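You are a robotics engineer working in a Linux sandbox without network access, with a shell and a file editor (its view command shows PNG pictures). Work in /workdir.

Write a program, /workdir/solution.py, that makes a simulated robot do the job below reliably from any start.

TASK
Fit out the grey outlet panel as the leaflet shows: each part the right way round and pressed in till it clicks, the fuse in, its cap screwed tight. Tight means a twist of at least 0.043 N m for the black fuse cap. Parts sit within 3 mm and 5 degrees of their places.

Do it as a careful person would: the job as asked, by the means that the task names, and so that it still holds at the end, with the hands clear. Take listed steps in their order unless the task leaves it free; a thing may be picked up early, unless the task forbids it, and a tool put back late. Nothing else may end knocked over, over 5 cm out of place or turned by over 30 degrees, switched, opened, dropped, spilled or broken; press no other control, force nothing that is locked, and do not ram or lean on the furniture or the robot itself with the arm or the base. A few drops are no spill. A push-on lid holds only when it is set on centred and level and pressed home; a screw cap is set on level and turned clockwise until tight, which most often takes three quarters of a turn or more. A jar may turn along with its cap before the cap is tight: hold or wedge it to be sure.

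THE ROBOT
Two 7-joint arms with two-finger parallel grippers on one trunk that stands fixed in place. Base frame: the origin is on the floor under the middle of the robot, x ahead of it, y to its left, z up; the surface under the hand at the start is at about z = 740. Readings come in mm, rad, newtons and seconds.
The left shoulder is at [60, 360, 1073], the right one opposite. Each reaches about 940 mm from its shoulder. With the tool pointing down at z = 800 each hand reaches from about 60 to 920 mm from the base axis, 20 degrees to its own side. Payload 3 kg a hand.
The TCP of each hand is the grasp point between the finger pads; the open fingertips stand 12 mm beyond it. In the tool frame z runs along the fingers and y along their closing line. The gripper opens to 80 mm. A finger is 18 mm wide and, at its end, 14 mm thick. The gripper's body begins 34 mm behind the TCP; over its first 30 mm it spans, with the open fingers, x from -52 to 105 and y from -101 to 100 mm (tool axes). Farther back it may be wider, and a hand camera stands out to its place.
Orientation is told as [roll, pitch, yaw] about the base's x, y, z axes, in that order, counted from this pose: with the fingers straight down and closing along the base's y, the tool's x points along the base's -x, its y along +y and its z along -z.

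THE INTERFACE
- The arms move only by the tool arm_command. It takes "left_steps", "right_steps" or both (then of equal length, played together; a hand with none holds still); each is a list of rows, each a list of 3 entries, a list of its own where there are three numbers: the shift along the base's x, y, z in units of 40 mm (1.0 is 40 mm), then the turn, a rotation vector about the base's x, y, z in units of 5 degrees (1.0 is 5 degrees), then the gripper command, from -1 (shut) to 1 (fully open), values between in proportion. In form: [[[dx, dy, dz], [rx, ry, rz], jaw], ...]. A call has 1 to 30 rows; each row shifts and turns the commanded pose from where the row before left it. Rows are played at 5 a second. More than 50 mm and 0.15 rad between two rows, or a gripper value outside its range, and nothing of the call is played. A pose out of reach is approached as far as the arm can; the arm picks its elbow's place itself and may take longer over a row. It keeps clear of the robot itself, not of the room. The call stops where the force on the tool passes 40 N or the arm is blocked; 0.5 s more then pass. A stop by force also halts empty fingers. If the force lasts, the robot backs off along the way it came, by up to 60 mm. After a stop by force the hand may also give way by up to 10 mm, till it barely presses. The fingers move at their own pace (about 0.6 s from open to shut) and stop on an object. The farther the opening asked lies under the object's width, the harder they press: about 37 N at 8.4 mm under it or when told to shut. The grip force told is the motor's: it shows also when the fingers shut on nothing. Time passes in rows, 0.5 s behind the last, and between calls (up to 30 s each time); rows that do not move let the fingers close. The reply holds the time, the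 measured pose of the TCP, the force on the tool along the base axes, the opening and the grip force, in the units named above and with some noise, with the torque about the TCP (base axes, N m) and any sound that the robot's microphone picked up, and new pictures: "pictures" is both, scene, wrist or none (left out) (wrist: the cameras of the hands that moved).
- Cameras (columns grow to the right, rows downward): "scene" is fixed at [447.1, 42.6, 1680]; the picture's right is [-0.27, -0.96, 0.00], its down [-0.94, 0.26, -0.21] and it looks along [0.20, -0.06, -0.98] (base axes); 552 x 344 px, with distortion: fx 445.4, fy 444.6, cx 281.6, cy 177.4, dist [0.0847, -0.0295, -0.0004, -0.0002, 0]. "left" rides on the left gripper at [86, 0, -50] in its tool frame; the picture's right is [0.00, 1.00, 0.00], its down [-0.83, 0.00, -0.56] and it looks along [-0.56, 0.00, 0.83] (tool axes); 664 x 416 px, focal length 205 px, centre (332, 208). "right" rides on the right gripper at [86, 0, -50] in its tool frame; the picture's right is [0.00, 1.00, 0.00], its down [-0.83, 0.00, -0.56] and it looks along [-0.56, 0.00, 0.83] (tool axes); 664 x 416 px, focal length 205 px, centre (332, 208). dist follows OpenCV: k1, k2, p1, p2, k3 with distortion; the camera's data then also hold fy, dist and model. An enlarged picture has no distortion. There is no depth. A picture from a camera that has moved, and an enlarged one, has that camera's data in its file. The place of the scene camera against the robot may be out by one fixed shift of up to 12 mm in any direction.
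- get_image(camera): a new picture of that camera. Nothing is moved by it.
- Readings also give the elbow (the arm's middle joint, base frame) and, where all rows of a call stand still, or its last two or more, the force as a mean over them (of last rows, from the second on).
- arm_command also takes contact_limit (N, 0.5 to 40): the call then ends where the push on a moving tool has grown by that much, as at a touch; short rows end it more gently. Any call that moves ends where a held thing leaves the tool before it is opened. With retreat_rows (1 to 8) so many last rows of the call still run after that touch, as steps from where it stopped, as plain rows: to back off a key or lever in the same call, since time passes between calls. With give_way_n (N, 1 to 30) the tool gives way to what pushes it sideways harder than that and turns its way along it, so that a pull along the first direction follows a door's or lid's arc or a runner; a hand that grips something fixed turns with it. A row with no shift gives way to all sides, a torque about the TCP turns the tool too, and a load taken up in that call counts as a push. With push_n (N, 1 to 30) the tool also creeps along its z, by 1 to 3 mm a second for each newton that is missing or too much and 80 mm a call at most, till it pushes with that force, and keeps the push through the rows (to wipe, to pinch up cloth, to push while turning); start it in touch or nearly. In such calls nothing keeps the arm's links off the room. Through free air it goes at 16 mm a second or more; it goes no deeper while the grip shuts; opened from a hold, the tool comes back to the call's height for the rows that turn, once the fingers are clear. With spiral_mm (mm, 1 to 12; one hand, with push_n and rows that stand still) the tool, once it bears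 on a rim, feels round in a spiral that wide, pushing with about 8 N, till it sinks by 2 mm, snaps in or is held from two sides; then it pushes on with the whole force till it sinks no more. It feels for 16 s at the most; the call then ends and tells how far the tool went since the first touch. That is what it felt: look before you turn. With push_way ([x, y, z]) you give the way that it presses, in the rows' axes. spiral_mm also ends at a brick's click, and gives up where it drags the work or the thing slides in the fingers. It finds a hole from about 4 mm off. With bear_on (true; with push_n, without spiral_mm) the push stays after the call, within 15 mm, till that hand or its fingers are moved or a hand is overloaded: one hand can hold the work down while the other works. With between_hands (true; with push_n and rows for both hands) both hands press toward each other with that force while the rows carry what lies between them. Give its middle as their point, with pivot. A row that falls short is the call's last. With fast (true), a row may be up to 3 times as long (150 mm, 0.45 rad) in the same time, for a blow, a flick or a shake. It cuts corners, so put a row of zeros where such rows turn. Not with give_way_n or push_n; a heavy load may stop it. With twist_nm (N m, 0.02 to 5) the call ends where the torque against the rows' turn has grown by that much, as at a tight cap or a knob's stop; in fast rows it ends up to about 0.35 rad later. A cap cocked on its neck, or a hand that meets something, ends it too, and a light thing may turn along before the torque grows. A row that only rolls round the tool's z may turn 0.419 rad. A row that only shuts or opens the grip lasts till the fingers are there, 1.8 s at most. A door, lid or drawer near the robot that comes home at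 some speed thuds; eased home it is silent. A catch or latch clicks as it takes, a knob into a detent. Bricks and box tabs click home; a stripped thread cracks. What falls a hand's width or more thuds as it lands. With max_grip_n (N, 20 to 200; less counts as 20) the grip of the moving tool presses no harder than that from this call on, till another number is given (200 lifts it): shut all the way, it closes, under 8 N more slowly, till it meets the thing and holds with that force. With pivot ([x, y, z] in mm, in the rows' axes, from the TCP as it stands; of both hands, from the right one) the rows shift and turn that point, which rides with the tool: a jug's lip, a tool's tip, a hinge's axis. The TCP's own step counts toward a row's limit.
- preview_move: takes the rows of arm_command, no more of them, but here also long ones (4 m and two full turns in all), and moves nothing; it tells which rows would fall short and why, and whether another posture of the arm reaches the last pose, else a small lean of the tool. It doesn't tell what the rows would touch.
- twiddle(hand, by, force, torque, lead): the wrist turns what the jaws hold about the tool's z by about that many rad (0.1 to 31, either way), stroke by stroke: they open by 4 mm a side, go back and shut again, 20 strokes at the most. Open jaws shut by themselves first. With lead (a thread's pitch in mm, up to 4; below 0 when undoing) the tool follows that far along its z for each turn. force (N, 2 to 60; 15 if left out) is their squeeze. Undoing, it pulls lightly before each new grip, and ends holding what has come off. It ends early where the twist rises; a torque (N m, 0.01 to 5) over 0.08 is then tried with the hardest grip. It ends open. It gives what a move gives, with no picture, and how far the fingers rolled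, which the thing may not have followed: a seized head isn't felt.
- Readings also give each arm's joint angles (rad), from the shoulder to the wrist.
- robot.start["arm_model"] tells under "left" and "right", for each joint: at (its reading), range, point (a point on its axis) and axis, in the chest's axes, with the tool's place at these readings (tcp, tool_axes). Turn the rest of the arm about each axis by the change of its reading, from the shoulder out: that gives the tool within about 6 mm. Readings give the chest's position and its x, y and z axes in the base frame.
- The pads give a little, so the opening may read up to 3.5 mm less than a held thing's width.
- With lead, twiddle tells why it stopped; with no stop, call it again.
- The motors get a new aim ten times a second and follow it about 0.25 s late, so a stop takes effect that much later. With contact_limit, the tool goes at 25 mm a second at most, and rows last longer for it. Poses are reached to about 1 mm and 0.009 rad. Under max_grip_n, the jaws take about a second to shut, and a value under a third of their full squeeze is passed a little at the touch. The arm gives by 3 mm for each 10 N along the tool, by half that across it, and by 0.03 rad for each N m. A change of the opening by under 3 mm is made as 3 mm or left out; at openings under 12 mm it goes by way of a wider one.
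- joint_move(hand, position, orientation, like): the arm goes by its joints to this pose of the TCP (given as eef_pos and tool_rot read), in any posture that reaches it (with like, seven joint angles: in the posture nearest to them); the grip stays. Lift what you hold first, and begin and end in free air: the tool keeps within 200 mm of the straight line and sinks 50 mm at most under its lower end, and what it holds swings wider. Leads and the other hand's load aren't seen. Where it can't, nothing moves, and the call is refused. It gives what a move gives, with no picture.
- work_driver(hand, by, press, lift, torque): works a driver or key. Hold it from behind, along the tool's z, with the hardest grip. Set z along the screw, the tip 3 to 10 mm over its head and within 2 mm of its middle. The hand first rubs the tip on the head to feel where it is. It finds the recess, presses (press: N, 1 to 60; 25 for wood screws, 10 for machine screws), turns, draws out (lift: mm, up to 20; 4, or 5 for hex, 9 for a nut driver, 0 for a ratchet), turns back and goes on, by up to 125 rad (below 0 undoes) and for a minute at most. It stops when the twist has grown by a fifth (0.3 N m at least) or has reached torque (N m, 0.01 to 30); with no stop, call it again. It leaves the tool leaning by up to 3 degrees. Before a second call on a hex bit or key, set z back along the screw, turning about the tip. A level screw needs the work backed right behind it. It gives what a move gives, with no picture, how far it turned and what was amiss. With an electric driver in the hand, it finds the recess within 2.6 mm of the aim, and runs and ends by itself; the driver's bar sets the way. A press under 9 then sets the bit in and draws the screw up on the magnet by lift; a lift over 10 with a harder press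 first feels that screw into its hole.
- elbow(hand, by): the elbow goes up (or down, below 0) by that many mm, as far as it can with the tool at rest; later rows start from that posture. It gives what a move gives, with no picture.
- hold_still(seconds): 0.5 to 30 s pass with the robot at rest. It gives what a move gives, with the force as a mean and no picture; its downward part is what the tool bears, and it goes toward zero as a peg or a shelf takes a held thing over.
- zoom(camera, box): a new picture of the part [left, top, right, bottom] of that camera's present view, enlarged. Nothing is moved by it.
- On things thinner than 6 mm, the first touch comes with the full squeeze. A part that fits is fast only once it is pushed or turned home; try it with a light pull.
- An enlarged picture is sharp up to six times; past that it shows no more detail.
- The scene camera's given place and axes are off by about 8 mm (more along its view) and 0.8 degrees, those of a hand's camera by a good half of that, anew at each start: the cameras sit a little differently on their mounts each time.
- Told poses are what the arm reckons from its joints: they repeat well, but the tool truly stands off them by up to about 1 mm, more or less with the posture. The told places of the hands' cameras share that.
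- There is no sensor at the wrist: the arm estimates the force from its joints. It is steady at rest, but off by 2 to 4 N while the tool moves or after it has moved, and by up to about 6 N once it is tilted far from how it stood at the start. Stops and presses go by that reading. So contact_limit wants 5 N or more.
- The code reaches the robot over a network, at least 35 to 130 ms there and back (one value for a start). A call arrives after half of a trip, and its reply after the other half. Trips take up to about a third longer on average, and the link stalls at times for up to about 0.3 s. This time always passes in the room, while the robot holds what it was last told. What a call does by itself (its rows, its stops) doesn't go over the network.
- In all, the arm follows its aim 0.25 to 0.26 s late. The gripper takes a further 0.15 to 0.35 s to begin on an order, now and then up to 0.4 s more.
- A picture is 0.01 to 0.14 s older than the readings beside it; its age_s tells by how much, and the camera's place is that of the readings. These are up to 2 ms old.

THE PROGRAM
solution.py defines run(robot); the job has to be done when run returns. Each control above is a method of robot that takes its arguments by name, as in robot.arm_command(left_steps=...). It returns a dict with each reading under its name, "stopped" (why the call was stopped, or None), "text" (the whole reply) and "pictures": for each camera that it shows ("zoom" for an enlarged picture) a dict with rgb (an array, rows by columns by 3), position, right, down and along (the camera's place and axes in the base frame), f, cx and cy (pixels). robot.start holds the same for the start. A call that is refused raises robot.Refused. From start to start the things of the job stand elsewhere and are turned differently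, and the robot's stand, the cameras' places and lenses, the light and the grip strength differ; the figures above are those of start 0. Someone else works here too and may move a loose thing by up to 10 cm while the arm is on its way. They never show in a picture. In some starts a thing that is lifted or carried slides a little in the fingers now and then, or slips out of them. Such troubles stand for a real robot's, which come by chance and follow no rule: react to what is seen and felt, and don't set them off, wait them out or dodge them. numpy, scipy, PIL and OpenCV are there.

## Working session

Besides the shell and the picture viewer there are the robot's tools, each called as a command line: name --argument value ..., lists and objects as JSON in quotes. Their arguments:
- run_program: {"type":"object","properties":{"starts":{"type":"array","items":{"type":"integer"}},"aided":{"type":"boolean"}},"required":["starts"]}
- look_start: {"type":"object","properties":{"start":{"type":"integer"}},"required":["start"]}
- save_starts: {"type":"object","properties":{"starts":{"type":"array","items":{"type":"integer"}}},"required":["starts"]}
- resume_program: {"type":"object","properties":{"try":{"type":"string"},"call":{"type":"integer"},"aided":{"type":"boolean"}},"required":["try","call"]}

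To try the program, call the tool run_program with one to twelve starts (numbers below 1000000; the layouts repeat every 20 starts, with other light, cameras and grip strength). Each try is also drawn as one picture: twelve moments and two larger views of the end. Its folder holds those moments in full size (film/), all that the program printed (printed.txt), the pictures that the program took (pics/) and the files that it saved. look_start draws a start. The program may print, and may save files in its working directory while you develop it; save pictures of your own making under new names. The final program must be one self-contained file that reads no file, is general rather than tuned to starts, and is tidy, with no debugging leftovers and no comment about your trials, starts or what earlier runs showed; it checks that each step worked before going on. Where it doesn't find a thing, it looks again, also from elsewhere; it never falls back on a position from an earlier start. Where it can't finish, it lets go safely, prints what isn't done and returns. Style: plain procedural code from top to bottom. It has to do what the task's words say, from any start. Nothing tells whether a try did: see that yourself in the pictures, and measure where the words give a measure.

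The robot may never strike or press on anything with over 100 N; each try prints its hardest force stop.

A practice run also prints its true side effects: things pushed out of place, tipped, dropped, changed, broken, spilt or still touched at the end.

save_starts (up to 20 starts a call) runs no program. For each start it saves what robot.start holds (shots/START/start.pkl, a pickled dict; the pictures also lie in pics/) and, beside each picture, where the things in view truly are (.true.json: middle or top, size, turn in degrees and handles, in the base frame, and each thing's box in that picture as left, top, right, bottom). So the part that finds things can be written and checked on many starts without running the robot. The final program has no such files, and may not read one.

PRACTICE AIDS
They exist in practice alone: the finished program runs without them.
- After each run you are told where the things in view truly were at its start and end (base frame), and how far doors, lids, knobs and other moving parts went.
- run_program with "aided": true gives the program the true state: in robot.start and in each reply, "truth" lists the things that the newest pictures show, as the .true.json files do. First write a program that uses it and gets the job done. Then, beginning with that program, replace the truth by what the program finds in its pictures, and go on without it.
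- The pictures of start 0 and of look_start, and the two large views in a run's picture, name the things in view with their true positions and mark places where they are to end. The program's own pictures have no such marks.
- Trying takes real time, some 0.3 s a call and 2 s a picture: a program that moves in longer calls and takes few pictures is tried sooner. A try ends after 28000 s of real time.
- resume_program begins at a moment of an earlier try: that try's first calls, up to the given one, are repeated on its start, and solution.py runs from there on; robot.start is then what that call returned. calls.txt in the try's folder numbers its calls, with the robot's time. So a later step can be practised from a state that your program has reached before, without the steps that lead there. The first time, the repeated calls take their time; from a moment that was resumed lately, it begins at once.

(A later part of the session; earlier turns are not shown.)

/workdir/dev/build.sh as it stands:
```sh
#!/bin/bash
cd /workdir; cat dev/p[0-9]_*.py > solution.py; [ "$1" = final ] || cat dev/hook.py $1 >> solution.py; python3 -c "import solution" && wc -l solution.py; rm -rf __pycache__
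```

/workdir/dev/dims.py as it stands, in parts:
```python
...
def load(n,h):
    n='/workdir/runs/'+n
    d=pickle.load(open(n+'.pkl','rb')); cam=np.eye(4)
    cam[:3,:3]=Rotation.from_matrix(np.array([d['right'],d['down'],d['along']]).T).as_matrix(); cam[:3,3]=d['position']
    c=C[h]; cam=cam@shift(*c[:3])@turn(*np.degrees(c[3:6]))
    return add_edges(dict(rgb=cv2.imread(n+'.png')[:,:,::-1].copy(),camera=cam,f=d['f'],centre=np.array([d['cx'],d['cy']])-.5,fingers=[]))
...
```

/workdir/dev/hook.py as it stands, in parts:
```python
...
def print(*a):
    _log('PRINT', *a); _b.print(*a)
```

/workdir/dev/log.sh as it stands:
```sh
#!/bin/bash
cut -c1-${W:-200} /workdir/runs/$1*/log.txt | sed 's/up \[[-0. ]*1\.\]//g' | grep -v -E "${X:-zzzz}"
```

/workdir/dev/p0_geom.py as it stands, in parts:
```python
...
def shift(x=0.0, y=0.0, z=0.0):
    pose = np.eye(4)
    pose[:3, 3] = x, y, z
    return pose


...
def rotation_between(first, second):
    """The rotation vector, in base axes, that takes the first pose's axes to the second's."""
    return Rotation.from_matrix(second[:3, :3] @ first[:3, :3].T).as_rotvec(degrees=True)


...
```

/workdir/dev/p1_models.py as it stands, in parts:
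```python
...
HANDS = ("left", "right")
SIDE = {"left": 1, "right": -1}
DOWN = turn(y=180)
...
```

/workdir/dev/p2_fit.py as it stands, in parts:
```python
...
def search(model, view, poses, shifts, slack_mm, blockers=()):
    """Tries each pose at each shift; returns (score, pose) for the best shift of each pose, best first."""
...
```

resume_program --try "017_start9" --call 318

```text
start 9: the program crashed; ended at 589 s after 4 calls; force stops 1, the hardest at 40 N; side effects: op socket is still touched; picture: runs/018_start9/film.png
truly, at the start (base frame, mm): white cartridge fuse middle [675.0, -262.0, 760.0], turned 90.0 degrees; black mains outlet middle [708.0, 246.0, 752.0], turned -46.0 degrees; black mains outlet middle [814.0, 187.0, 752.0], turned 76.0 degrees; grey usb module middle [726.0, -95.0, 752.0], turned -17.0 degrees; red rocker middle [539.0, 36.0, 754.0], turned -147.0 degrees; black fuse socket middle [719.0, -194.0, 749.0], turned -27.0 degrees; black fuse cap middle [547.0, -202.0, 748.0], turned -163.0 degrees; grey outlet panel middle [630.0, -20.0, 775.0], turned -90.0 degrees; leaflet middle [900.0, -110.0, 873.0], turned -81.0 degrees
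truly, at the end (base frame, mm): white cartridge fuse middle [675.0, -262.0, 760.0], turned 90.0 degrees; black mains outlet middle [613.0, -18.0, 768.0], turned -90.0 degrees; black mains outlet middle [647.0, -18.0, 768.0], turned -90.0 degrees; grey usb module middle [630.0, 32.0, 768.0], turned -90.0 degrees; red rocker middle [644.0, -69.0, 771.0], turned -90.0 degrees; black fuse socket middle [606.0, -59.0, 895.0], turned -141.0 degrees; black fuse cap middle [547.0, -202.0, 748.0], turned -163.0 degrees; grey outlet panel middle [630.0, -20.0, 775.0], turned -90.0 degrees; leaflet middle [900.0, -110.0, 873.0], turned -81.0 degrees
joint 1 at its end (1 is at the shoulder); short by 11.0 mm and 0.087 rad; another posture of the arm reaches the last pose)
dict_keys(['stopped', 'text', 'left hand would fall short', 'pictures'])
time_s: 587.6
left_eef_pos: [605.3, -58.8, 919.0]
left_tool_rot: [-0.021, 0.003, -0.099]
left_wrist_force: [-0.3, -0.9, 0.5]
left_torque: [0.03, -0.06, -0.1]
left_opening: 9.5
left_grip_force: 41.1
left_joint angles: [2.855, -1.45, -1.566, 1.546, -1.44, 1.562, 1.161]
left_elbow: [384.1, 369.9, 1110.9]
right_eef_pos: [380.2, -419.5, 1029.0]
right_tool_rot: [0.0, 0.005, -0.002]
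right_wrist_force: [-0.5, 1.1, 2.9]
right_torque: [-0.08, -0.09, -0.05]
right_opening: 79.7
right_grip_force: 0.1
right_joint angles: [-2.428, 0.974, 2.295, 2.749, -0.707, 1.26, 0.408]
right_elbow: [-74.0, -557.9, 1296.0]
left joints allow a turn about the tool's z of: [4.712, -0.873]
chest position: [0.2, -0.1, 1073.1]
chest axes: [[1.0, 0.0, -0.0001], [0.0, 1.0, 0.0], [0.0001, 0.0, 1.0]]
stops so far: 1, the hardest at 40 N
time_s: 588.5
left_eef_pos: [605.2, -59.0, 918.8]
left_tool_rot: [-0.019, 0.003, -0.099]
left_wrist_force: [-0.8, -0.9, 0.6]
left_torque: [-0.06, -0.13, -0.15]
left_opening: 9.5
left_grip_force: 40.9
left_joint angles: [2.855, -1.431, -1.583, 1.546, -1.419, 1.546, 1.159]
left_elbow: [383.9, 369.2, 1115.9]
left hand out of reach, approached as far as the arm can: row 1
right_eef_pos: [380.1, -419.6, 1029.0]
right_tool_rot: [0.0, 0.003, -0.002]
right_wrist_force: [-0.8, 1.2, 3.2]
right_torque: [-0.08, -0.15, -0.05]
right_opening: 79.7
right_grip_force: 0.1
right_joint angles: [-2.428, 0.974, 2.295, 2.749, -0.707, 1.26, 0.408]
right_elbow: [-74.0, -557.9, 1296.0]
chest position: [0.1, -0.1, 1073.1]
chest axes: [[1.0, 0.0, 0.0], [0.0, 1.0, 0.0], [0.0, 0.0, 1.0]]
stops so far: 1, the hardest at 40 N
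Traceback (most recent call last):
  File "solution.py", line 1338, in run
    r = robot.joint_move(hand='left', position=[609,-69,900], orientation=[0,0,0], like=[0.157, -0.23, 0.113, 2.323, 0.03, 1.045, 0.253]); print(r['text'])
Refused: it found no way there; nothing moved
```

```bash
cd /workdir; cat > dev/x_probe.py <<'E'

def run(robot):
    now = [robot.start]
    def tp(hand):
        pose = shift(*now[0][f"{hand}_eef_pos"]); pose[:3, :3] = Rotation.from_euler("xyz", now[0][f"{hand}_tool_rot"]).as_matrix(); return pose @ DOWN
    def show(tag, hand):
        r = now[0]
        print(tag, r['time_s'], r[hand+'_eef_pos'], r[hand+'_tool_rot'], r[hand+'_joint angles'], r[hand+'_elbow'], r['stopped'], [l for l in r['text'].split('\n') if 'reach' in l or 'elbow went' in l or 'way' in l])
    def go(hand, goal):
        cur = tp(hand); d = goal[:3,3]-cur[:3,3]; w = rotation_between(cur, goal)
        n = 1+int(max(np.linalg.norm(d)/40, np.linalg.norm(w)/7))
        now[0] = robot.arm_command(**{hand+'_steps': [[[float(v)/40/n for v in d], [float(v)/5/n for v in w], -1]]*n}); show('go', hand)
    def jm(hand, p, like):
        try:
            now[0] = robot.joint_move(hand=hand, position=p, orientation=[0,0,0], like=like); show('jm', hand); return True
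        except robot.Refused as e: print('refused', e)
    N = [0,-0.3,0,2.3,0,1.0,0]
    show('start', 'left'); show('start', 'right')
    jm('right', [380,-420,1030], N)
    go('left', shift(600,-60,950)@DOWN)
    go('left', shift(380,420,1030)@DOWN)
    jm('left', [380,420,1030], N)
    for hand in HANDS:
        s = SIDE[hand]
        go(hand, shift(580,360*s,1050)@DOWN)
        now[0] = robot.elbow(hand=hand, by=200); show('elbow', hand)
        jm(hand, [580,360*s,1050], N)
        for k in range(3):
            go(hand, shift(380,420*s,1030)@DOWN)
            go(hand, shift(630,-60*s,900)@DOWN)
        go(hand, shift(380,420*s,1030)@DOWN)
        jm(hand, [380,420*s,1030], N)
        jm(hand, [380,420*s,1030], N)
E
dev/build.sh dev/x_probe.py
```

```text
1356 solution.py
```

resume_program --try "017_start9" --call 318

```text
start 9: the program ran to its end; ended at 664 s after 28 calls; force stops 0; side effects: op socket is still touched; picture: runs/019_start9/film.png
truly, at the start (base frame, mm): white cartridge fuse middle [675.0, -262.0, 760.0], turned 90.0 degrees; black mains outlet middle [708.0, 246.0, 752.0], turned -46.0 degrees; black mains outlet middle [814.0, 187.0, 752.0], turned 76.0 degrees; grey usb module middle [726.0, -95.0, 752.0], turned -17.0 degrees; red rocker middle [539.0, 36.0, 754.0], turned -147.0 degrees; black fuse socket middle [719.0, -194.0, 749.0], turned -27.0 degrees; black fuse cap middle [547.0, -202.0, 748.0], turned -163.0 degrees; grey outlet panel middle [630.0, -20.0, 775.0], turned -90.0 degrees; leaflet middle [900.0, -110.0, 873.0], turned -81.0 degrees
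truly, at the end (base frame, mm): white cartridge fuse middle [675.0, -262.0, 760.0], turned 90.0 degrees; black mains outlet middle [613.0, -18.0, 768.0], turned -90.0 degrees; black mains outlet middle [647.0, -18.0, 768.0], turned -90.0 degrees; grey usb module middle [630.0, 32.0, 768.0], turned -90.0 degrees; red rocker middle [644.0, -69.0, 771.0], turned -90.0 degrees; black fuse socket middle [381.0, 420.0, 1005.0], turned -159.0 degrees; black fuse cap middle [547.0, -202.0, 748.0], turned -163.0 degrees
] [0.002, -0.004, -0.002] [0.297, 0.719, 0.428, 1.525, -0.342, 0.97, 0.822] [303.1, 250.0, 1261.0] None []
go 623.6 [379.9, 420.3, 1030.1] [-0.004, 0.007, 0.003] [-0.291, -0.668, 0.105, 2.798, 0.079, 1.018, -0.248] [-62.9, 314.0, 1372.0] None []
go 627.8 [630.4, -59.0, 899.5] [0.0, 0.0, 0.003] [0.265, 0.735, 0.466, 1.52, -0.372, 0.976, 0.84] [307.9, 254.1, 1258.1] None []
go 631.9 [380.2, 418.2, 1029.7] [0.0, 0.002, 0.003] [-0.3, -0.674, 0.122, 2.801, 0.089, 1.012, -0.25] [-63.9, 311.0, 1371.2] None []
jm 633.6 [380.7, 419.5, 1030.3] [0.0, 0.0, -0.004] [0.237, -0.723, -0.421, 2.791, -0.316, 1.051, 0.072] [-80.0, 429.0, 1360.1] None []
jm 634.4 [380.7, 419.4, 1030.4] [-0.002, 0.0, -0.004] [0.237, -0.723, -0.419, 2.791, -0.314, 1.051, 0.072] [-80.0, 428.0, 1359.7] None []
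go 636.3 [580.6, -359.4, 1050.2] [-0.002, -0.002, 0.0] [0.424, -0.066, -0.417, 2.197, -0.033, 1.004, 0.024] [124.2, -368.0, 1392.9] None []
elbow 637.2 [580.2, -359.8, 1050.3] [0.0, -0.003, 0.0] [0.422, -0.066, -0.417, 2.199, -0.033, 1.002, 0.026] [122.8, -368.0, 1392.9] None ['right hand out of reach, approached as far as the arm can: row 1']
jm 639.0 [580.1, -359.4, 1049.9] [0.0, -0.003, 0.0] [-0.152, -0.061, 0.152, 2.199, 0.01, 1.0, -0.005] [123.2, -357.0, 1393.2] None []
go 640.8 [378.8, -420.0, 1030.3] [0.0, -0.005, 0.0] [-0.246, -0.679, 0.059, 2.808, 0.045, 1.007, -0.223] [-69.0, -323.0, 1371.0] None []
go 644.2 [629.7, 59.5, 900.1] [-0.003, 0.014, -0.002] [0.311, 0.726, 0.408, 1.508, -0.316, 0.988, 0.808] [303.9, -247.1, 1259.1] None []
go 647.6 [380.5, -418.9, 1029.8] [0.007, -0.01, 0.002] [-0.265, -0.677, 0.08, 2.808, 0.072, 1.0, -0.243] [-67.0, -318.0, 1370.9] None []
go 650.9 [630.4, 59.4, 900.0] [-0.009, 0.009, -0.002] [0.297, 0.731, 0.428, 1.506, -0.34, 0.99, 0.822] [304.9, -249.0, 1258.0] None []
go 654.5 [379.2, -419.6, 1030.3] [0.005, -0.009, 0.001] [-0.286, -0.681, 0.099, 2.808, 0.082, 1.005, -0.253] [-66.9, -314.2, 1370.0] None []
go 657.9 [629.6, 61.6, 899.9] [-0.002, 0.003, 0.0] [0.264, 0.74, 0.473, 1.511, -0.375, 0.986, 0.841] [308.1, -254.0, 1256.9] None []
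go 661.3 [380.7, -420.5, 1029.8] [0.003, 0.0, 0.002] [-0.309, -0.67, 0.122, 2.8, 0.094, 1.011, -0.267] [-63.0, -310.0, 1371.9] None []
jm 662.9 [379.8, -419.9, 1029.5] [-0.003, -0.004, 0.002] [0.236, -0.728, -0.421, 2.796, -0.321, 1.047, 0.077] [-82.0, -429.2, 1358.8] None []
jm 663.7 [379.7, -419.9, 1029.6] [-0.003, -0.004, 0.002] [0.234, -0.726, -0.419, 2.796, -0.321, 1.047, 0.075] [-82.0, -427.9, 1359.2] None []
```

```bash
cd /workdir; cat runs/019*/printed.txt
```

```text
start 586.6 [605.7, -59.2, 839.1] [-0.019, 0.003, -0.099] [2.855, -1.607, -1.6, 1.55, -1.597, 1.524, 1.166] [386.1, 370.0, 1058.9] None ['left hand out of reach, approached as far as the arm can: row 1 (row 1: joint 1 at its end (1 is at the shoulder); short by 11.0 mm and 0.105 rad)']
start 586.6 [380.1, -419.5, 1029.0] [0.0, 0.003, -0.002] [-2.428, 0.974, 2.295, 2.749, -0.707, 1.26, 0.408] [-74.0, -557.9, 1296.0] None ['left hand out of reach, approached as far as the arm can: row 1 (row 1: joint 1 at its end (1 is at the shoulder); short by 11.0 mm and 0.105 rad)']
jm 592.6 [379.9, -420.4, 1029.8] [0.004, 0.002, 0.0] [0.236, -0.723, -0.421, 2.791, -0.312, 1.052, 0.072] [-79.8, -428.0, 1360.1] None []
go 593.8 [603.3, -58.2, 913.2] [-0.004, 0.005, -0.03] [2.861, -1.412, -1.609, 1.548, -1.405, 1.536, 1.23] [382.9, 366.9, 1120.0] None ['left hand out of reach, approached as far as the arm can: row 3 (row 3: joint 1 at its end (1 is at the shoulder); short by 37.0 mm and 0.035 rad)']
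go 597.1 [379.5, 420.3, 1029.6] [-0.003, 0.0, -0.004] [1.082, -1.452, -1.038, 2.695, -1.033, 1.679, 0.695] [-21.9, 666.0, 1151.9] None []
jm 599.3 [380.0, 419.5, 1029.8] [-0.001, 0.005, -0.002] [0.237, -0.721, -0.421, 2.789, -0.314, 1.054, 0.072] [-80.0, 428.0, 1360.1] None []
go 601.8 [578.8, 361.9, 1051.2] [0.002, -0.001, -0.002] [0.426, -0.072, -0.422, 2.201, -0.038, 1.005, 0.023] [122.1, 368.9, 1393.9] None []
elbow 602.7 [578.7, 361.9, 1051.0] [0.003, -0.001, -0.002] [0.426, -0.072, -0.422, 2.199, -0.038, 1.005, 0.023] [122.1, 368.9, 1393.9] None ['left hand out of reach, approached as far as the arm can: row 1']
jm 605.3 [579.4, 360.0, 1050.3] [0.003, -0.001, -0.002] [-0.175, -0.063, 0.173, 2.199, 0.009, 1.004, -0.009] [122.9, 357.1, 1393.1] None []
go 607.1 [380.8, 419.8, 1029.0] [-0.002, 0.004, 0.006] [-0.248, -0.663, 0.063, 2.8, 0.049, 1.009, -0.218] [-65.1, 323.0, 1373.0] None []
go 611.2 [630.7, -59.6, 901.3] [-0.003, -0.002, -0.002] [0.29, 0.723, 0.433, 1.522, -0.34, 0.969, 0.82] [304.0, 251.1, 1260.0] None []
go 615.4 [380.1, 419.7, 1029.1] [0.003, -0.002, -0.002] [-0.265, -0.672, 0.084, 2.805, 0.059, 1.004, -0.234] [-66.0, 319.1, 1371.9] None []
go 619.5 [629.3, -60.1, 901.9] [0.002, -0.004, -0.002] [0.297, 0.719, 0.428, 1.525, -0.342, 0.97, 0.822] [303.1, 250.0, 1261.0] None []
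go 623.6 [379.9, 420.3, 1030.1] [-0.004, 0.007, 0.003] [-0.291, -0.668, 0.105, 2.798, 0.079, 1.018, -0.248] [-62.9, 314.0, 1372.0] None []
go 627.8 [630.4, -59.0, 899.5] [0.0, 0.0, 0.003] [0.265, 0.735, 0.466, 1.52, -0.372, 0.976, 0.84] [307.9, 254.1, 1258.1] None []
go 631.9 [380.2, 418.2, 1029.7] [0.0, 0.002, 0.003] [-0.3, -0.674, 0.122, 2.801, 0.089, 1.012, -0.25] [-63.9, 311.0, 1371.2] None []
jm 633.6 [380.7, 419.5, 1030.3] [0.0, 0.0, -0.004] [0.237, -0.723, -0.421, 2.791, -0.316, 1.051, 0.072] [-80.0, 429.0, 1360.1] None []
jm 634.4 [380.7, 419.4, 1030.4] [-0.002, 0.0, -0.004] [0.237, -0.723, -0.419, 2.791, -0.314, 1.051, 0.072] [-80.0, 428.0, 1359.7] None []
go 636.3 [580.6, -359.4, 1050.2] [-0.002, -0.002, 0.0] [0.424, -0.066, -0.417, 2.197, -0.033, 1.004, 0.024] [124.2, -368.0, 1392.9] None []
elbow 637.2 [580.2, -359.8, 1050.3] [0.0, -0.003, 0.0] [0.422, -0.066, -0.417, 2.199, -0.033, 1.002, 0.026] [122.8, -368.0, 1392.9] None ['right hand out of reach, approached as far as the arm can: row 1']
jm 639.0 [580.1, -359.4, 1049.9] [0.0, -0.003, 0.0] [-0.152, -0.061, 0.152, 2.199, 0.01, 1.0, -0.005] [123.2, -357.0, 1393.2] None []
go 640.8 [378.8, -420.0, 1030.3] [0.0, -0.005, 0.0] [-0.246, -0.679, 0.059, 2.808, 0.045, 1.007, -0.223] [-69.0, -323.0, 1371.0] None []
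go 644.2 [629.7, 59.5, 900.1] [-0.003, 0.014, -0.002] [0.311, 0.726, 0.408, 1.508, -0.316, 0.988, 0.808] [303.9, -247.1, 1259.1] None []
go 647.6 [380.5, -418.9, 1029.8] [0.007, -0.01, 0.002] [-0.265, -0.677, 0.08, 2.808, 0.072, 1.0, -0.243] [-67.0, -318.0, 1370.9] None []
go 650.9 [630.4, 59.4, 900.0] [-0.009, 0.009, -0.002] [0.297, 0.731, 0.428, 1.506, -0.34, 0.99, 0.822] [304.9, -249.0, 1258.0] None []
go 654.5 [379.2, -419.6, 1030.3] [0.005, -0.009, 0.001] [-0.286, -0.681, 0.099, 2.808, 0.082, 1.005, -0.253] [-66.9, -314.2, 1370.0] None []
go 657.9 [629.6, 61.6, 899.9] [-0.002, 0.003, 0.0] [0.264, 0.74, 0.473, 1.511, -0.375, 0.986, 0.841] [308.1, -254.0, 1256.9] None []
go 661.3 [380.7, -420.5, 1029.8] [0.003, 0.0, 0.002] [-0.309, -0.67, 0.122, 2.8, 0.094, 1.011, -0.267] [-63.0, -310.0, 1371.9] None []
jm 662.9 [379.8, -419.9, 1029.5] [-0.003, -0.004, 0.002] [0.236, -0.728, -0.421, 2.796, -0.321, 1.047, 0.077] [-82.0, -429.2, 1358.8] None []
jm 663.7 [379.7, -419.9, 1029.6] [-0.003, -0.004, 0.002] [0.234, -0.726, -0.419, 2.796, -0.321, 1.047, 0.075] [-82.0, -427.9, 1359.2] None []
```

```bash
cd /workdir; W=230 dev/log.sh 017_start10 | head -60;  W=230 dev/log.sh 017_start10 | grep -n -B2 -A2 "reply stopped" | grep -v "changed by as much" | tail -40
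```

```text
[  11  20.0 v5] panel True (584.5 -14.1 776.0 yaw -0.2 )
[  29  46.0 v12] cal left [ 1.15 -2.1   4.43] [-0.29  0.16 -0.06] panel (580.1 -20.2 776.8 yaw 0.1 )
[  51  75.3 v19] cal right [-5.17 -0.51 -5.32] [-0.13 -0.04 -0.42] panel (581.3 -19.5 776.0 yaw 0.1 )
[  53  75.3 v19] leaflet [[758.0, -305.0, 740.0], [950.0, -320.0, 1005.0], [950.0, -320.0, 740.0], [790.0, 113.0, 740.0], [983.0, 98.0, 1005.0], [983.0, 98.0, 740.0]]
[  61  88.8 v20] identify [722. 159. 740.] 7 9 0.84 mains outlet (716.9 158.7 760.3 yaw 28.8 )
[  69  92.0 v21] identify [705.  90. 740.] 7 9 0.92 mains outlet (700.3 89.8 760.3 yaw -169.1 )
[  77  96.6 v22] identify [454.  25. 740.] 7 9 0.79 USB module (451.9 25.1 760.7 yaw -156.8 )
[  88 106.2 v23] identify [ 454. -110.  740.] 7 9 0.64 rocker (455.8 -108.0 759.7 yaw -147.7 )
[ 112 106.2 v23] identify [ 454. -110.  740.] 29 13 0.64 rocker (455.8 -108.0 759.7 yaw -147.7 )
[ 120 119.0 v24] identify [ 626. -242.  740.] 7 9 0.91 fuse block (626.9 -239.1 740.5 yaw 0.1 up [-0.01 -0.    1.  ])
[ 121 119.0 v24] fuse 0.90 (626.5 -261.0 744.5 yaw 0.1 up [0.01 0.   1.  ])
[ 129 123.5 v25] identify [ 429. -254.  740.] 7 9 0.84 fuse cap (429.9 -253.3 740.3 yaw -0.1 )
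[ 136 127.4 v26] identify [ 523. -260.  740.] 7 9 0.73 fuse socket (531.3 -253.2 749.8 yaw -14.1 up [0.88 0.46 0.11])
[ 146 133.2 v27] identify [ 706. -640.  740.] 7 9 0.13 fuse (713.9 -649.1 740.0 yaw 0.0 )
[ 172 133.2 v27] flipped
[ 172 133.2 v27] identify [ 706. -640.  740.] 29 27 0.16 fuse block (678.2 -664.2 739.8 yaw 90.1 )
[ 181 153.2 v28] identify [ 631. -640.  740.] 7 9 0.15 fuse (620.4 -649.4 739.9 yaw 0.1 up [0.   0.01 1.  ])
[ 197 153.2 v28] identify [ 631. -640.  740.] 29 27 0.16 fuse block (602.6 -664.6 739.8 yaw -89.8 )
[ 197 153.2 v28] grasp mains outlet left fit (700.3 89.8 770.8 yaw 10.9 ) open 61 gap 10.8 reach 76
[ 206 177.0 v29] again 0.99 (700.4 90.2 760.1 yaw -169.0 ) was (700.3 89.8 760.3 yaw -169.1 )
[ 209 184.1 v29] TROUBLE in close_on the fingers stopped at 0 mm, not on the mains outlet
[ 209 184.1 v29] PRINT mains outlet: the fingers stopped at 0 mm, not on the mains outlet
[ 220 204.3 v33] leaflet [[758.0, -303.0, 740.0], [950.0, -318.0, 1005.0], [950.0, -318.0, 740.0], [790.0, 115.0, 740.0], [983.0, 100.0, 1005.0], [983.0, 100.0, 740.0]]
[ 228 213.9 v34] identify [748.  51. 740.] 7 9 0.82 mains outlet (742.0 50.2 760.2 yaw -165.4 )
[ 228 213.9 v34] grasp mains outlet left fit (742.0 50.2 770.7 yaw 14.6 ) open 61 gap 27.3 reach 37
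[ 230 217.7 v35] again 0.99 (742.2 50.2 760.2 yaw -165.3 ) was (742.0 50.2 760.2 yaw -165.4 )
[ 233 224.4 v35] closed (742.0 50.5 770.5 yaw 15.0 ) open 44.9 F [ 0.5 -1.   2.4] grip (0.2 0.0 -10.0 yaw 179.7 )
[ 235 226.0 v36] grip 0.95 (0.3 -0.4 -10.0 yaw 179.7 )
[ 240 232.6 v37] grip 0.98 (0.3 -0.4 -10.0 yaw 179.7 )
[ 241 232.6 v38] panel 0.85 left (579.4 -20.2 775.4 yaw 0.0 )
[ 247 239.5 v38] inserted (596.4 -18.6 791.5 yaw -179.8 ) open 44.9 F [0.1 0.4 3.7] part-seat [-0.24 -0.15  6.1 ]
[ 250 246.9 v38] creep left 1.3 off [ 0.3  -0.42  1.18] (596.7 -18.5 793.1 yaw -179.8 ) open 13.9 F [-0.3  0.9  5.1]
[ 253 249.0 v38] push {'push_n': 14} (597.0 -18.5 792.9 yaw -179.8 ) open 13.9 F [-3.2  3.8 13.4]
[ 256 251.2 v38] push {'push_n': 20} (597.0 -18.5 792.9 yaw -179.8 ) open 13.9 F [-5.   5.8 19.8]
[ 258 252.3 v38]    reply stopped in row 4 (left hand): the force on the tool passed its limit at 47 N (the readings are from after the  ['heard: snap']
[ 258 252.3 v38] push {'push_n': 26} (597.6 -19.0 792.0 yaw -179.8 ) open 13.9 F [-0.7  0.3  2. ]
[ 260 255.0 v39] panel 0.96 left (579.9 -20.7 775.6 yaw 0.1 )
[ 260 255.0 v40] height mains outlet 0.17005008925445964 1.00
[ 260 255.0 v40] grasp mains outlet left fit (716.9 158.7 770.8 yaw 28.8 ) open 61 gap 34.8 reach 64
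[ 264 263.2 v41] again 0.98 (717.5 158.9 760.4 yaw 28.8 ) was (716.9 158.7 760.3 yaw 28.8 )
[ 267 269.7 v41] closed (717.3 159.2 770.5 yaw 28.9 ) open 44.9 F [0.1 0.2 1.6] grip (0.1 0.0 -10.1 yaw -0.1 up [-0.01  0.    1.  ])
[ 269 271.2 v42] grip 0.99 (0.0 -0.4 -12.6 yaw -0.0 up [-0.01 -0.    1.  ])
[ 273 275.1 v43] grip 0.99 (0.0 -0.4 -12.7 yaw -0.1 up [-0.01 -0.    1.  ])
[ 273 275.1 v44] panel 0.93 left (580.3 -20.5 776.5 yaw 0.1 )
[ 278 282.1 v44] inserted (563.6 -18.3 792.9 yaw 0.5 up [0.01 0.   1.  ]) open 44.9 F [-1.4 -0.3  3.3] part-seat [ 0.21 -0.28  3.74]
[ 283 290.0 v44]    reply stopped in row 5 (left hand): the force on the tool changed by as much as was asked; the commanded pose now li []
[ 286 292.1 v44] push {'push_n': 14} (563.2 -18.5 793.7 yaw -0.2 ) open 13.9 F [-3.1  3.  13.2]
[ 289 294.3 v44]    reply None ['heard: snap']
[ 289 294.3 v44] push {'push_n': 20} (563.0 -18.4 792.4 yaw -0.2 ) open 14.2 F [-5.5  5.1 20.2]
[ 292 297.4 v45] panel 0.98 left (579.9 -20.7 776.5 yaw 0.1 )
[ 292 297.4 v46] height mains outlet 0.04400882141931106 0.91
[ 292 297.4 v46] grasp USB module left fit (451.9 25.1 770.2 yaw -156.8 ) open 39 gap 27.4 reach 84
[ 296 303.7 v47] again 1.00 (451.4 25.1 760.1 yaw -156.6 ) was (451.9 25.1 760.7 yaw -156.8 )
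[ 299 310.3 v47] closed (451.9 24.8 769.8 yaw -156.3 ) open 23.1 F [-0.1  0.   1.3] grip (0.2 -0.0 -9.7 yaw -0.3 up [-0.01 -0.    1.  ])
[ 301 311.9 v48] grip 0.98 (0.1 -0.4 -9.3 yaw -0.2 up [-0.01  0.01  1.  ])
[ 306 317.5 v49] grip 0.95 (0.2 -0.4 -11.8 yaw -0.2 up [-0.01  0.01  1.  ])
[ 307 317.5 v50] panel 0.96 left (580.4 -20.4 776.3 yaw 0.1 )
[ 312 325.0 v50] inserted (580.5 32.0 794.3 yaw 0.2 up [ 0.01 -0.01  1.  ]) open 22.8 F [ 0.1 -0.7  2.2] part-seat [0.25 0.05 6.15]
[ 317 332.9 v50]    reply stopped in row 5 (left hand): the force on the tool changed by as much as was asked; the commanded pose now li []
[ 317 332.9 v50] creep left 1.5 off [-0.28  0.46  1.36] (580.0 32.1 793.7 yaw 0.1 ) open 0.0 F [-0.6  1.5  3.4]
33-[ 253 249.0 v38] push {'push_n': 14} (597.0 -18.5 792.9 yaw -179.8 ) open 13.9 F [-3.2  3.8 13.4]
34-[ 256 251.2 v38] push {'push_n': 20} (597.0 -18.5 792.9 yaw -179.8 ) open 13.9 F [-5.   5.8 19.8]
35:[ 258 252.3 v38]    reply stopped in row 4 (left hand): the force on the tool passed its limit at 47 N (the readings are from after the  ['heard: snap']
36-[ 258 252.3 v38] push {'push_n': 26} (597.6 -19.0 792.0 yaw -179.8 ) open 13.9 F [-0.7  0.3  2. ]
37-[ 260 255.0 v39] panel 0.96 left (579.9 -20.7 775.6 yaw 0.1 )
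--
44-[ 273 275.1 v44] panel 0.93 left (580.3 -20.5 776.5 yaw 0.1 )
45-[ 278 282.1 v44] inserted (563.6 -18.3 792.9 yaw 0.5 up [0.01 0.   1.  ]) open 44.9 F [-1.4 -0.3  3.3] part-seat [ 0.21 -0.28  3.74]
47-[ 286 292.1 v44] push {'push_n': 14} (563.2 -18.5 793.7 yaw -0.2 ) open 13.9 F [-3.1  3.  13.2]
48-[ 289 294.3 v44]    reply None ['heard: snap']
--
57-[ 307 317.5 v50] panel 0.96 left (580.4 -20.4 776.3 yaw 0.1 )
58-[ 312 325.0 v50] inserted (580.5 32.0 794.3 yaw 0.2 up [ 0.01 -0.01  1.  ]) open 22.8 F [ 0.1 -0.7  2.2] part-seat [0.25 0.05 6.15]
60-[ 317 332.9 v50] creep left 1.5 off [-0.28  0.46  1.36] (580.0 32.1 793.7 yaw 0.1 ) open 0.0 F [-0.6  1.5  3.4]
61-[ 319 335.1 v50] push {'push_n': 14} (580.8 31.8 793.6 yaw 0.1 up [-0.01 -0.    1.  ]) open 0.0 F [-2.7  3.5 14.2]
--
70-[ 339 362.2 v55] grip 0.88 (0.5 0.1 -9.6 yaw -89.9 up [ 0.01 -0.01  1.  ])
71-[ 340 362.2 v56] panel 0.92 right (581.4 -19.7 776.3 yaw 0.1 )
73-[ 344 368.0 v56] creep left 16.2 off [ 0.02 -0.43 16.24] (595.5 -69.4 807.1 yaw 90.1 up [-0.01 -0.01  1.  ]) open 30.7 F [-0.3  0.2  1.2]
74:[ 353 374.7 v56]    reply stopped in row 2 (right hand): it sank and bears again, or is held from two sides; the commanded pose is now t ['the right tool went since the first touch: [-1.8, 3.5, -17.2]']
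75-[ 353 374.7 v56] push {'push_n': 8, 'spiral_mm': 4, 'push_way': [0, 0, -1]} (593.9 -65.8 789.7 yaw 89.9 up [-0.02 -0.01  1.  ]) open 30.7 F [-0.8 -1.8  3.1]
76-[ 353 374.7 v56] inserted (593.9 -65.8 789.7 yaw 89.9 up [-0.02 -0.01  1.  ]) open 30.7 F [-0.8 -1.8  3.1] part-seat [-1.43  3.15  3.84]
78-[ 357 381.5 v56] creep left 1.8 off [0.19 0.09 1.74] (595.6 -68.3 793.0 yaw 90.3 ) open 25.7 F [-0.5  0.2  1.3]
79-[ 359 383.7 v56] push {'push_n': 14} (595.8 -68.2 792.7 yaw 90.3 up [-0.01 -0.    1.  ]) open 25.7 F [-1.5 -0.4 13.5]
```

View /workdir/runs/017_start10/film.png

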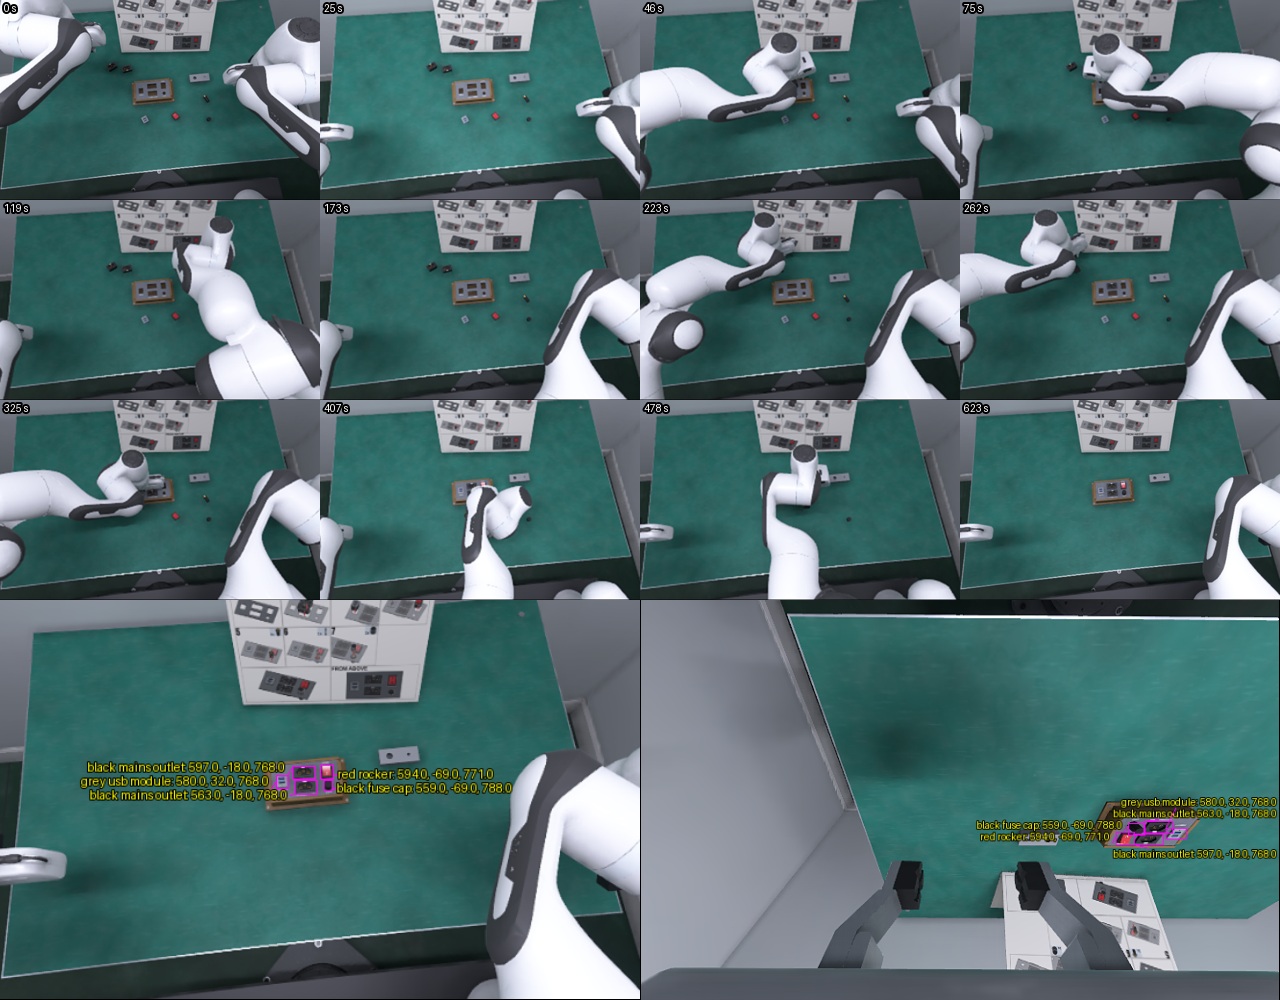

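```bash
cd /workdir; for r in runs/01[5-7]_*; do echo "== $r"; grep -E "closed|grip |left the tool|PRINT" $r/log.txt | python3 -c "
import sys,re
last=None
for l in sys.stdin:
    if 'PRINT' in l: print('   ',l[:130].strip()); continue
    m=re.search(r'grip (?:[\d.]+ )?\(([-\d. ]+) yaw ([-\d.]+) up \[(.*?)\]',l)
    if not m: continue
    p=[float(v) for v in m.group(1).split()]; u=[float(v) for v in m.group(3).split()]
    if 'closed' not in l and last and (max(abs(a-b) for a,b in zip(p,last[0]))>1.3 or max(abs(a-b) for a,b in zip(u,last[1]))>0.05): print('    slide',l[:18],last,p,u)
    last=(p,u)
"; done
```

```text
== runs/015_start0
== runs/016_start1
== runs/016_start2
== runs/016_start3
== runs/016_start4
== runs/017_start1
== runs/017_start10
    [ 209 184.1 v29] PRINT mains outlet: the fingers stopped at 0 mm, not on the mains outlet
    slide [ 269 271.2 v42] g ([0.1, 0.0, -10.1], [-0.01, 0.0, 1.0]) [0.0, -0.4, -12.6] [-0.01, -0.0, 1.0]
    slide [ 306 317.5 v49] g ([0.1, -0.4, -9.3], [-0.01, 0.01, 1.0]) [0.2, -0.4, -11.8] [-0.01, 0.01, 1.0]
    slide [ 432 473.2 v69] g ([0.2, 0.0, -34.3], [-0.01, -0.0, 1.0]) [1.8, -0.0, -34.1] [-0.02, -0.0, 1.0]
    slide [ 456 503.1 v75] g ([-0.2, -0.0, -20.4], [-0.0, 0.0, 1.0]) [1.6, 0.0, -20.8] [-0.01, 0.0, 1.0]
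== runs/017_start3
    slide [ 284 339.1 v54] g ([16.7, -0.0, -3.7], [0.99, -0.0, 0.11]) [18.0, -1.1, -4.3] [0.99, -0.0, 0.1]
== runs/017_start5
    slide [ 223 213.1 v34] g ([0.5, 0.0, -10.8], [0.4, 0.0, 0.92]) [-0.9, -0.1, -10.4] [0.41, 0.0, 0.91]
== runs/017_start6
    slide [ 161 180.3 v35] g ([0.3, 0.5, -10.1], [-0.0, -0.0, 1.0]) [0.3, 0.4, -12.3] [0.01, -0.0, 1.0]
    slide [ 264 314.2 v52] g ([16.8, 0.0, -3.0], [0.99, 0.01, 0.11]) [15.0, 0.3, -3.9] [0.99, 0.01, 0.11]
== runs/017_start7
    [ 194 179.8 v33] PRINT mains outlet: the mains outlet is no longer where it was seen
== runs/017_start8
== runs/017_start9
    [ 127 143.5 v27] PRINT mains outlet: the left hand was stopped: stopped in row 5 (left hand): the held thing left the tool; the co
    [ 200 239.0 v39] PRINT mains outlet: the mains outlet is no longer where it was seen
    [ 351 446.2 v67] PRINT fuse socket: the left hand was stopped: stopped in row 5 (left hand): the held thing left the tool; the com
    [ 412 529.2 v77] PRINT fuse socket: the left hand cannot get to [609. -69. 840.]
    [ 448 586.6 v83] PRINT fuse socket: the left hand cannot get to [609. -69. 839.]grep: runs/015_start0/log.txt: No such file or directory
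grep: runs/016_start1/log.txt: No such file or directory
grep: runs/016_start2/log.txt: No such file or directory
grep: runs/016_start3/log.txt: No such file or directory
grep: runs/016_start4/log.txt: No such file or directory
```

```bash
cd /workdir; W=330 dev/log.sh 017_start10 | tail -32; W=330 dev/log.sh 017_start8 | tail -12; for r in runs/017_*; do grep -E "height|turned|rolled" $r/log.txt | cut -c18-150 | tr '\n' '|' | sed 's/\([0-9]\.[0-9][0-9]\)[0-9]*/\1/g; s/height//g' | cut -c1-420; echo; done
```

```text
[ 379 407.2 v61] grip 0.94 (18.0 0.1 -3.9 yaw -38.2 up [ 0.99 -0.    0.12])
[ 391 421.3 v62] closed (450.2 23.5 853.9 yaw -89.7 up [-0.01  0.67  0.74]) open 9.6 F [0.  1.8 2.2] grip (0.1 0.0 -15.9 yaw 174.5 up [0.01 0.   1.  ])
[ 399 430.2 v63] grip 0.96 (-0.5 -0.4 -15.6 yaw 174.5 up [0.   0.01 1.  ])
[ 404 435.1 v64] grip 0.92 (-0.5 -0.5 -15.7 yaw 174.5 up [0.01 0.01 1.  ])
[ 405 435.1 v65] panel 0.93 left (580.5 -20.7 777.9 yaw 0.2 )
[ 412 442.9 v65] inserted (559.2 -69.4 796.9 yaw 0.2 up [-0.   -0.01  1.  ]) open 9.6 F [0.2 0.5 0.9] part-seat [-1.02 -0.36  3.57]
[ 420 452.1 v65]    reply None ['heard: snap']
[ 420 452.1 v65] push {'push_n': 14} (560.2 -70.3 799.3 yaw 0.1 ) open 0.0 F [-2.3  2.1 13.3]
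[ 422 455.4 v66] panel 0.92 left (580.3 -21.3 777.8 yaw 0.1 )
[ 423 455.4 v67] height fuse socket 0.16923581167429802 0.96
[ 423 455.4 v67] grasp fuse right fit (626.7 -261.0 778.5 yaw 120.1 ) open 21 gap 9.8 reach 90
[ 428 465.0 v68] fuse 0.85 (626.5 -260.6 744.5 yaw 0.1 up [-0.   -0.01  1.  ])
[ 428 465.0 v68] again 0.85 (626.5 -260.6 744.5 yaw 0.1 up [-0.   -0.01  1.  ]) was (626.5 -261.0 744.5 yaw 0.1 up [0.01 0.   1.  ])
[ 431 471.7 v68] closed (626.3 -261.2 778.7 yaw 120.2 up [-0.01 -0.01  1.  ]) open 5.0 F [-0.1  0.2  2. ] grip (0.2 0.0 -34.3 yaw -120.1 up [-0.01 -0.    1.  ])
[ 432 473.2 v69] grip 0.98 (1.8 -0.0 -34.1 yaw -120.1 up [-0.02 -0.    1.  ])
[ 436 478.0 v70] grip 0.98 (1.5 0.0 -33.8 yaw -120.1 up [-0.03  0.    1.  ])
[ 437 478.0 v71] panel 0.91 right (581.2 -19.3 776.5 yaw 0.2 )
[ 443 485.6 v71] inserted (559.8 -67.6 801.9 yaw 0.1 up [0.03 0.   1.  ]) open 5.0 F [-1.  -0.8  2.4] part-seat [0.1  0.46 7.72]
[ 447 490.4 v72] panel 0.90 right (581.7 -19.1 776.5 yaw 0.2 )
[ 448 490.4 v73] height fuse 0.3183993406493073 0.90
[ 448 490.4 v73] grasp fuse cap right fit (429.9 -253.3 760.3 yaw 89.9 ) open 33 gap 77.3 reach 65
[ 450 495.1 v74] again 0.75 (429.7 -253.4 740.3 yaw -0.7 ) was (429.9 -253.3 740.3 yaw -0.1 )
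[ 453 501.6 v74] closed (429.7 -253.2 760.8 yaw 89.2 ) open 16.8 F [ 0.3 -0.7  1.5] grip (-0.2 -0.0 -20.4 yaw -89.9 )
[ 456 503.1 v75] grip 0.82 (1.6 0.0 -20.8 yaw -89.9 up [-0.01  0.    1.  ])
[ 460 507.1 v76] grip 0.85 (1.5 0.2 -20.9 yaw -90.0 up [ 0.03 -0.    1.  ])
[ 461 507.1 v77] panel 0.87 right (581.8 -19.2 776.5 yaw 0.2 )
[ 467 513.2 v77] inserted (558.9 -67.8 803.1 yaw -0.2 up [-0.03  0.    1.  ]) open 16.8 F [-0.7  0.6  1.6] part-seat [-0.04  0.37  3.02]
[ 536 580.0 v77]    reply None ['fingers rolled: 17.628', 'strokes: 7']
[ 556 602.3 v77]    reply the twist at the wrist rose to the torque asked for ['fingers rolled: 1.134', 'strokes: 3', 'stopped: the twist at the wrist rose to the torque asked for']
[ 566 614.2 v77]    reply the twist at the wrist rose to the torque asked for ['fingers rolled: 0.035', 'strokes: 2', 'stopped: the twist at the wrist rose to the torque asked for']
[ 569 618.7 v78] panel 0.90 right (580.9 -19.1 776.7 yaw 0.3 up [ 0.   -0.01  1.  ])
[ 569 618.7 v79] height fuse cap -0.021731406016328947 0.83
[ 401 461.9 v70] grip 0.88 (0.9 -0.2 -20.8 yaw 14.9 up [0.05 0.   1.  ])
[ 402 461.9 v71] panel 0.93 right (630.6 29.2 775.8 yaw 0.1 )
[ 409 468.9 v71]    reply stopped in row 5 (right hand): the force on the tool changed by as much as was asked; the commanded pose now l []
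[ 409 468.9 v71] creep left 4.2 off [ 0.49 -0.06  4.22] (608.3 -19.4 806.5 yaw -0.3 up [-0.05 -0.    1.  ]) open 16.3 F [-0.1 -0.4  1.2]
[ 426 478.4 v71]    reply stopped in row 2 (right hand): it sank and bears again, or is held from two sides; the commanded pose is now t ['the right tool went since the first touch: [-0.2, -0.3, -4.1]']
[ 426 478.4 v71] push {'push_n': 5, 'spiral_mm': 4, 'push_way': [0, 0, -1]} (608.2 -19.4 802.1 yaw -0.0 up [-0.03 -0.01  1.  ]) open 16.3 F [-1.4  0.7 -0.3]
[ 426 478.4 v71] inserted (608.2 -19.4 802.1 yaw -0.0 up [-0.03 -0.01  1.  ]) open 16.3 F [-1.4  0.7 -0.3] part-seat [0.07 0.01 2.79]
[ 501 549.0 v71]    reply None ['fingers rolled: 17.453', 'strokes: 7']
[ 522 571.8 v71]    reply the twist at the wrist rose to the torque asked for ['fingers rolled: 1.117', 'strokes: 3', 'stopped: the twist at the wrist rose to the torque asked for']
[ 534 583.9 v71]    reply the twist at the wrist rose to the torque asked for ['fingers rolled: 0.035', 'strokes: 2', 'stopped: the twist at the wrist rose to the torque asked for']
[ 537 588.8 v72] panel 0.92 right (630.1 29.4 775.8 yaw 0.2 )
[ 538 588.8 v73] height fuse cap -0.06340718251908584 0.83
 mains outlet -0.06 1.00| mains outlet -0.02 0.91| USB module 0.29 0.93| rocker -0.13 0.88| fuse socket -0.01 0.95| fuse 0.49 0.94|   reply None ['fingers rolled: 17.45', 'strokes: 7']|   reply the twist at the wrist rose to the torque asked for ['fingers rolled: 1.11', 'strokes: 3', 'stopped: the twist at the wrist|   reply the twist at the wrist rose to the torque asked for ['fingers rolled: 0.03', 'strokes: 2', 's

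 mains outlet 0.17 1.00| mains outlet 0.04 0.91| USB module 0.28 0.98| rocker 0.00 0.90| fuse socket 0.16 0.96| fuse 0.31 0.90|   reply None ['fingers rolled: 17.62', 'strokes: 7']|   reply the twist at the wrist rose to the torque asked for ['fingers rolled: 1.13', 'strokes: 3', 'stopped: the twist at the wrist|   reply the twist at the wrist rose to the torque asked for ['fingers rolled: 0.03', 'strokes: 2', 'stopp

 mains outlet -0.01 1.00| mains outlet -0.02 0.99| USB module 0.53 0.95| rocker -0.53 0.89| fuse socket 0.05 0.94| fuse -0.78 0.97|   reply None ['fingers rolled: 14.48', 'strokes: 6']|   reply the twist at the wrist rose to the torque asked for ['fingers rolled: 3.64', 'strokes: 4', 'stopped: the twist at the wrist|   reply the twist at the wrist rose to the torque asked for ['fingers rolled: 0.03', 'strokes: 2', 's

 mains outlet 0.09 1.00| mains outlet 0.10 0.97| USB module 0.43 0.99| rocker -0.05 0.85| fuse socket 0.15 0.95| fuse -0.16 1.00|   reply None ['fingers rolled: 17.62', 'strokes: 7']|   reply the twist at the wrist rose to the torque asked for ['fingers rolled: 1.11', 'strokes: 3', 'stopped: the twist at the wrist|   reply the twist at the wrist rose to the torque asked for ['fingers rolled: 0.03', 'strokes: 2', 'sto

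 mains outlet -0.03 1.00| mains outlet -0.08 1.00| USB module 0.32 0.99| rocker -0.41 0.88| fuse socket 0.03 0.95| fuse 0.03 1.00|   reply None ['fingers rolled: 17.45', 'strokes: 7']|   reply the twist at the wrist rose to the torque asked for ['fingers rolled: 1.13', 'strokes: 3', 'stopped: the twist at the wrist|   reply the twist at the wrist rose to the torque asked for ['fingers rolled: 0.03', 'strokes: 2', 'st

 mains outlet -0.04 0.99| mains outlet -0.00 1.00| USB module 0.29 1.00| rocker -0.09 0.91| fuse socket 0.06 0.96| fuse 0.17 0.98|   reply None ['fingers rolled: 17.45', 'strokes: 7']|   reply the twist at the wrist rose to the torque asked for ['fingers rolled: 1.11', 'strokes: 3', 'stopped: the twist at the wrist|   reply the twist at the wrist rose to the torque asked for ['fingers rolled: 0.03', 'strokes: 2', 'st

 mains outlet -0.13 1.00| mains outlet -0.12 0.92| USB module 0.19 1.00| rocker -0.43 0.88| fuse socket 0.17 0.95| fuse -0.45 0.97|   reply None ['fingers rolled: 17.45', 'strokes: 7']|   reply the twist at the wrist rose to the torque asked for ['fingers rolled: 1.11', 'strokes: 3', 'stopped: the twist at the wrist|   reply the twist at the wrist rose to the torque asked for ['fingers rolled: 0.03', 'strokes: 2', 's

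 mains outlet -0.04 0.99| mains outlet 0.06 0.90| USB module 0.67 0.96| rocker -0.19 0.86|
```

```bash
cd /workdir; cat dev/lib.py dev/dbg.py | head -80; python3 - <<'E'
import pickle
s=pickle.load(open('/workdir/shots/0/start.pkl','rb'))
print({k:(v if k!='rgb' else v.shape) for k,v in s['pictures']['scene'].items()})
E
head -5 runs/017_start9/calls.txt; wc -l runs/017_start9/calls.txt runs/019_start9/calls.txt; tail -30 runs/019_start9/calls.txt | head -8
```

```text
import os,sys,pickle,glob,time
for f in sorted(glob.glob('/workdir/dev/p[0-9]_*.py'))+['/workdir/dev/dbg.py']: exec(compile(open(f).read(),f,'exec'))
np.set_printoptions(precision=2,suppress=True,linewidth=200)
def draw(view, items, name=None, gamma=0.75):
    im=(255*(view['rgb']/255.)**gamma).astype(np.uint8).copy()
    for k,(model,pose) in enumerate(items):
        _,px,_=visible_edges(model,pose,view)
        for u,v in px: cv2.circle(im,(int(round(u*16)),int(round(v*16))),12,((255,255,0),(255,0,255),(0,255,255))[k%3],-1,cv2.LINE_AA,4)
    if name: cv2.imwrite(name,im[:,:,::-1])
    return im
def montage(ims,cols,name,sc=1):
    ims=[cv2.resize(i,(int(664*sc),int(416*sc)),interpolation=cv2.INTER_AREA) for i in ims]
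    while len(ims)%cols: ims.append(np.zeros_like(ims[0]))
    cv2.imwrite('/workdir/view/'+name+'.png',np.vstack([np.hstack(ims[i:i+cols]) for i in range(0,len(ims),cols)])[:,:,::-1])
def loadv(run,n):
    f=glob.glob('/workdir/runs/%s*/v%03d.pkl'%(run,n))[0]
    d=pickle.load(open(f,'rb')); d['rgb']=cv2.imread(f[:-3]+'png')[:,:,::-1].copy()
    d['fingers']=[moved(solid(c),d['tool']) for c in fingers(d['opening'])]
    return add_edges(d)
def loadjob(run):
    return SimpleNamespace(**pickle.load(open(glob.glob('/workdir/runs/%s*/job.pkl'%run)[0],'rb')))
def P(pose): return '(%.2f %.2f %.2f yaw %.2f up %s)' % (*pose[:3, 3], heading(pose[:3, 0]), pose[:3, 2].round(3).tolist())
{'position': array([ 447.1,   42.6, 1680. ]), 'right': array([-0.2689, -0.9632,  0.    ]), 'down': array([-0.9423,  0.2631, -0.2073]), 'along': array([ 0.1996, -0.0557, -0.9783]), 'f': 445.4, 'cx': 281.6, 'cy': 177.4, 'fy': 444.6, 'dist': array([ 0.0847, -0.0295, -0.0004, -0.0002,  0.    ]), 'model': 'radial', 'age_s': 0.066, 'rgb': (344, 552, 3)}
1 2.8 s arm_command
2 4.1 s arm_command
3 6.1 s arm_command
4 6.2 s get_image
5 8.8 s arm_command
  326 runs/017_start9/calls.txt
  346 runs/019_start9/calls.txt
  672 total
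317 585.8 s arm_command
318 586.6 s arm_command
319 592.6 s joint_move
320 593.8 s arm_command
321 597.1 s arm_command
322 599.3 s joint_move
323 601.8 s arm_command
324 602.7 s elbow
```

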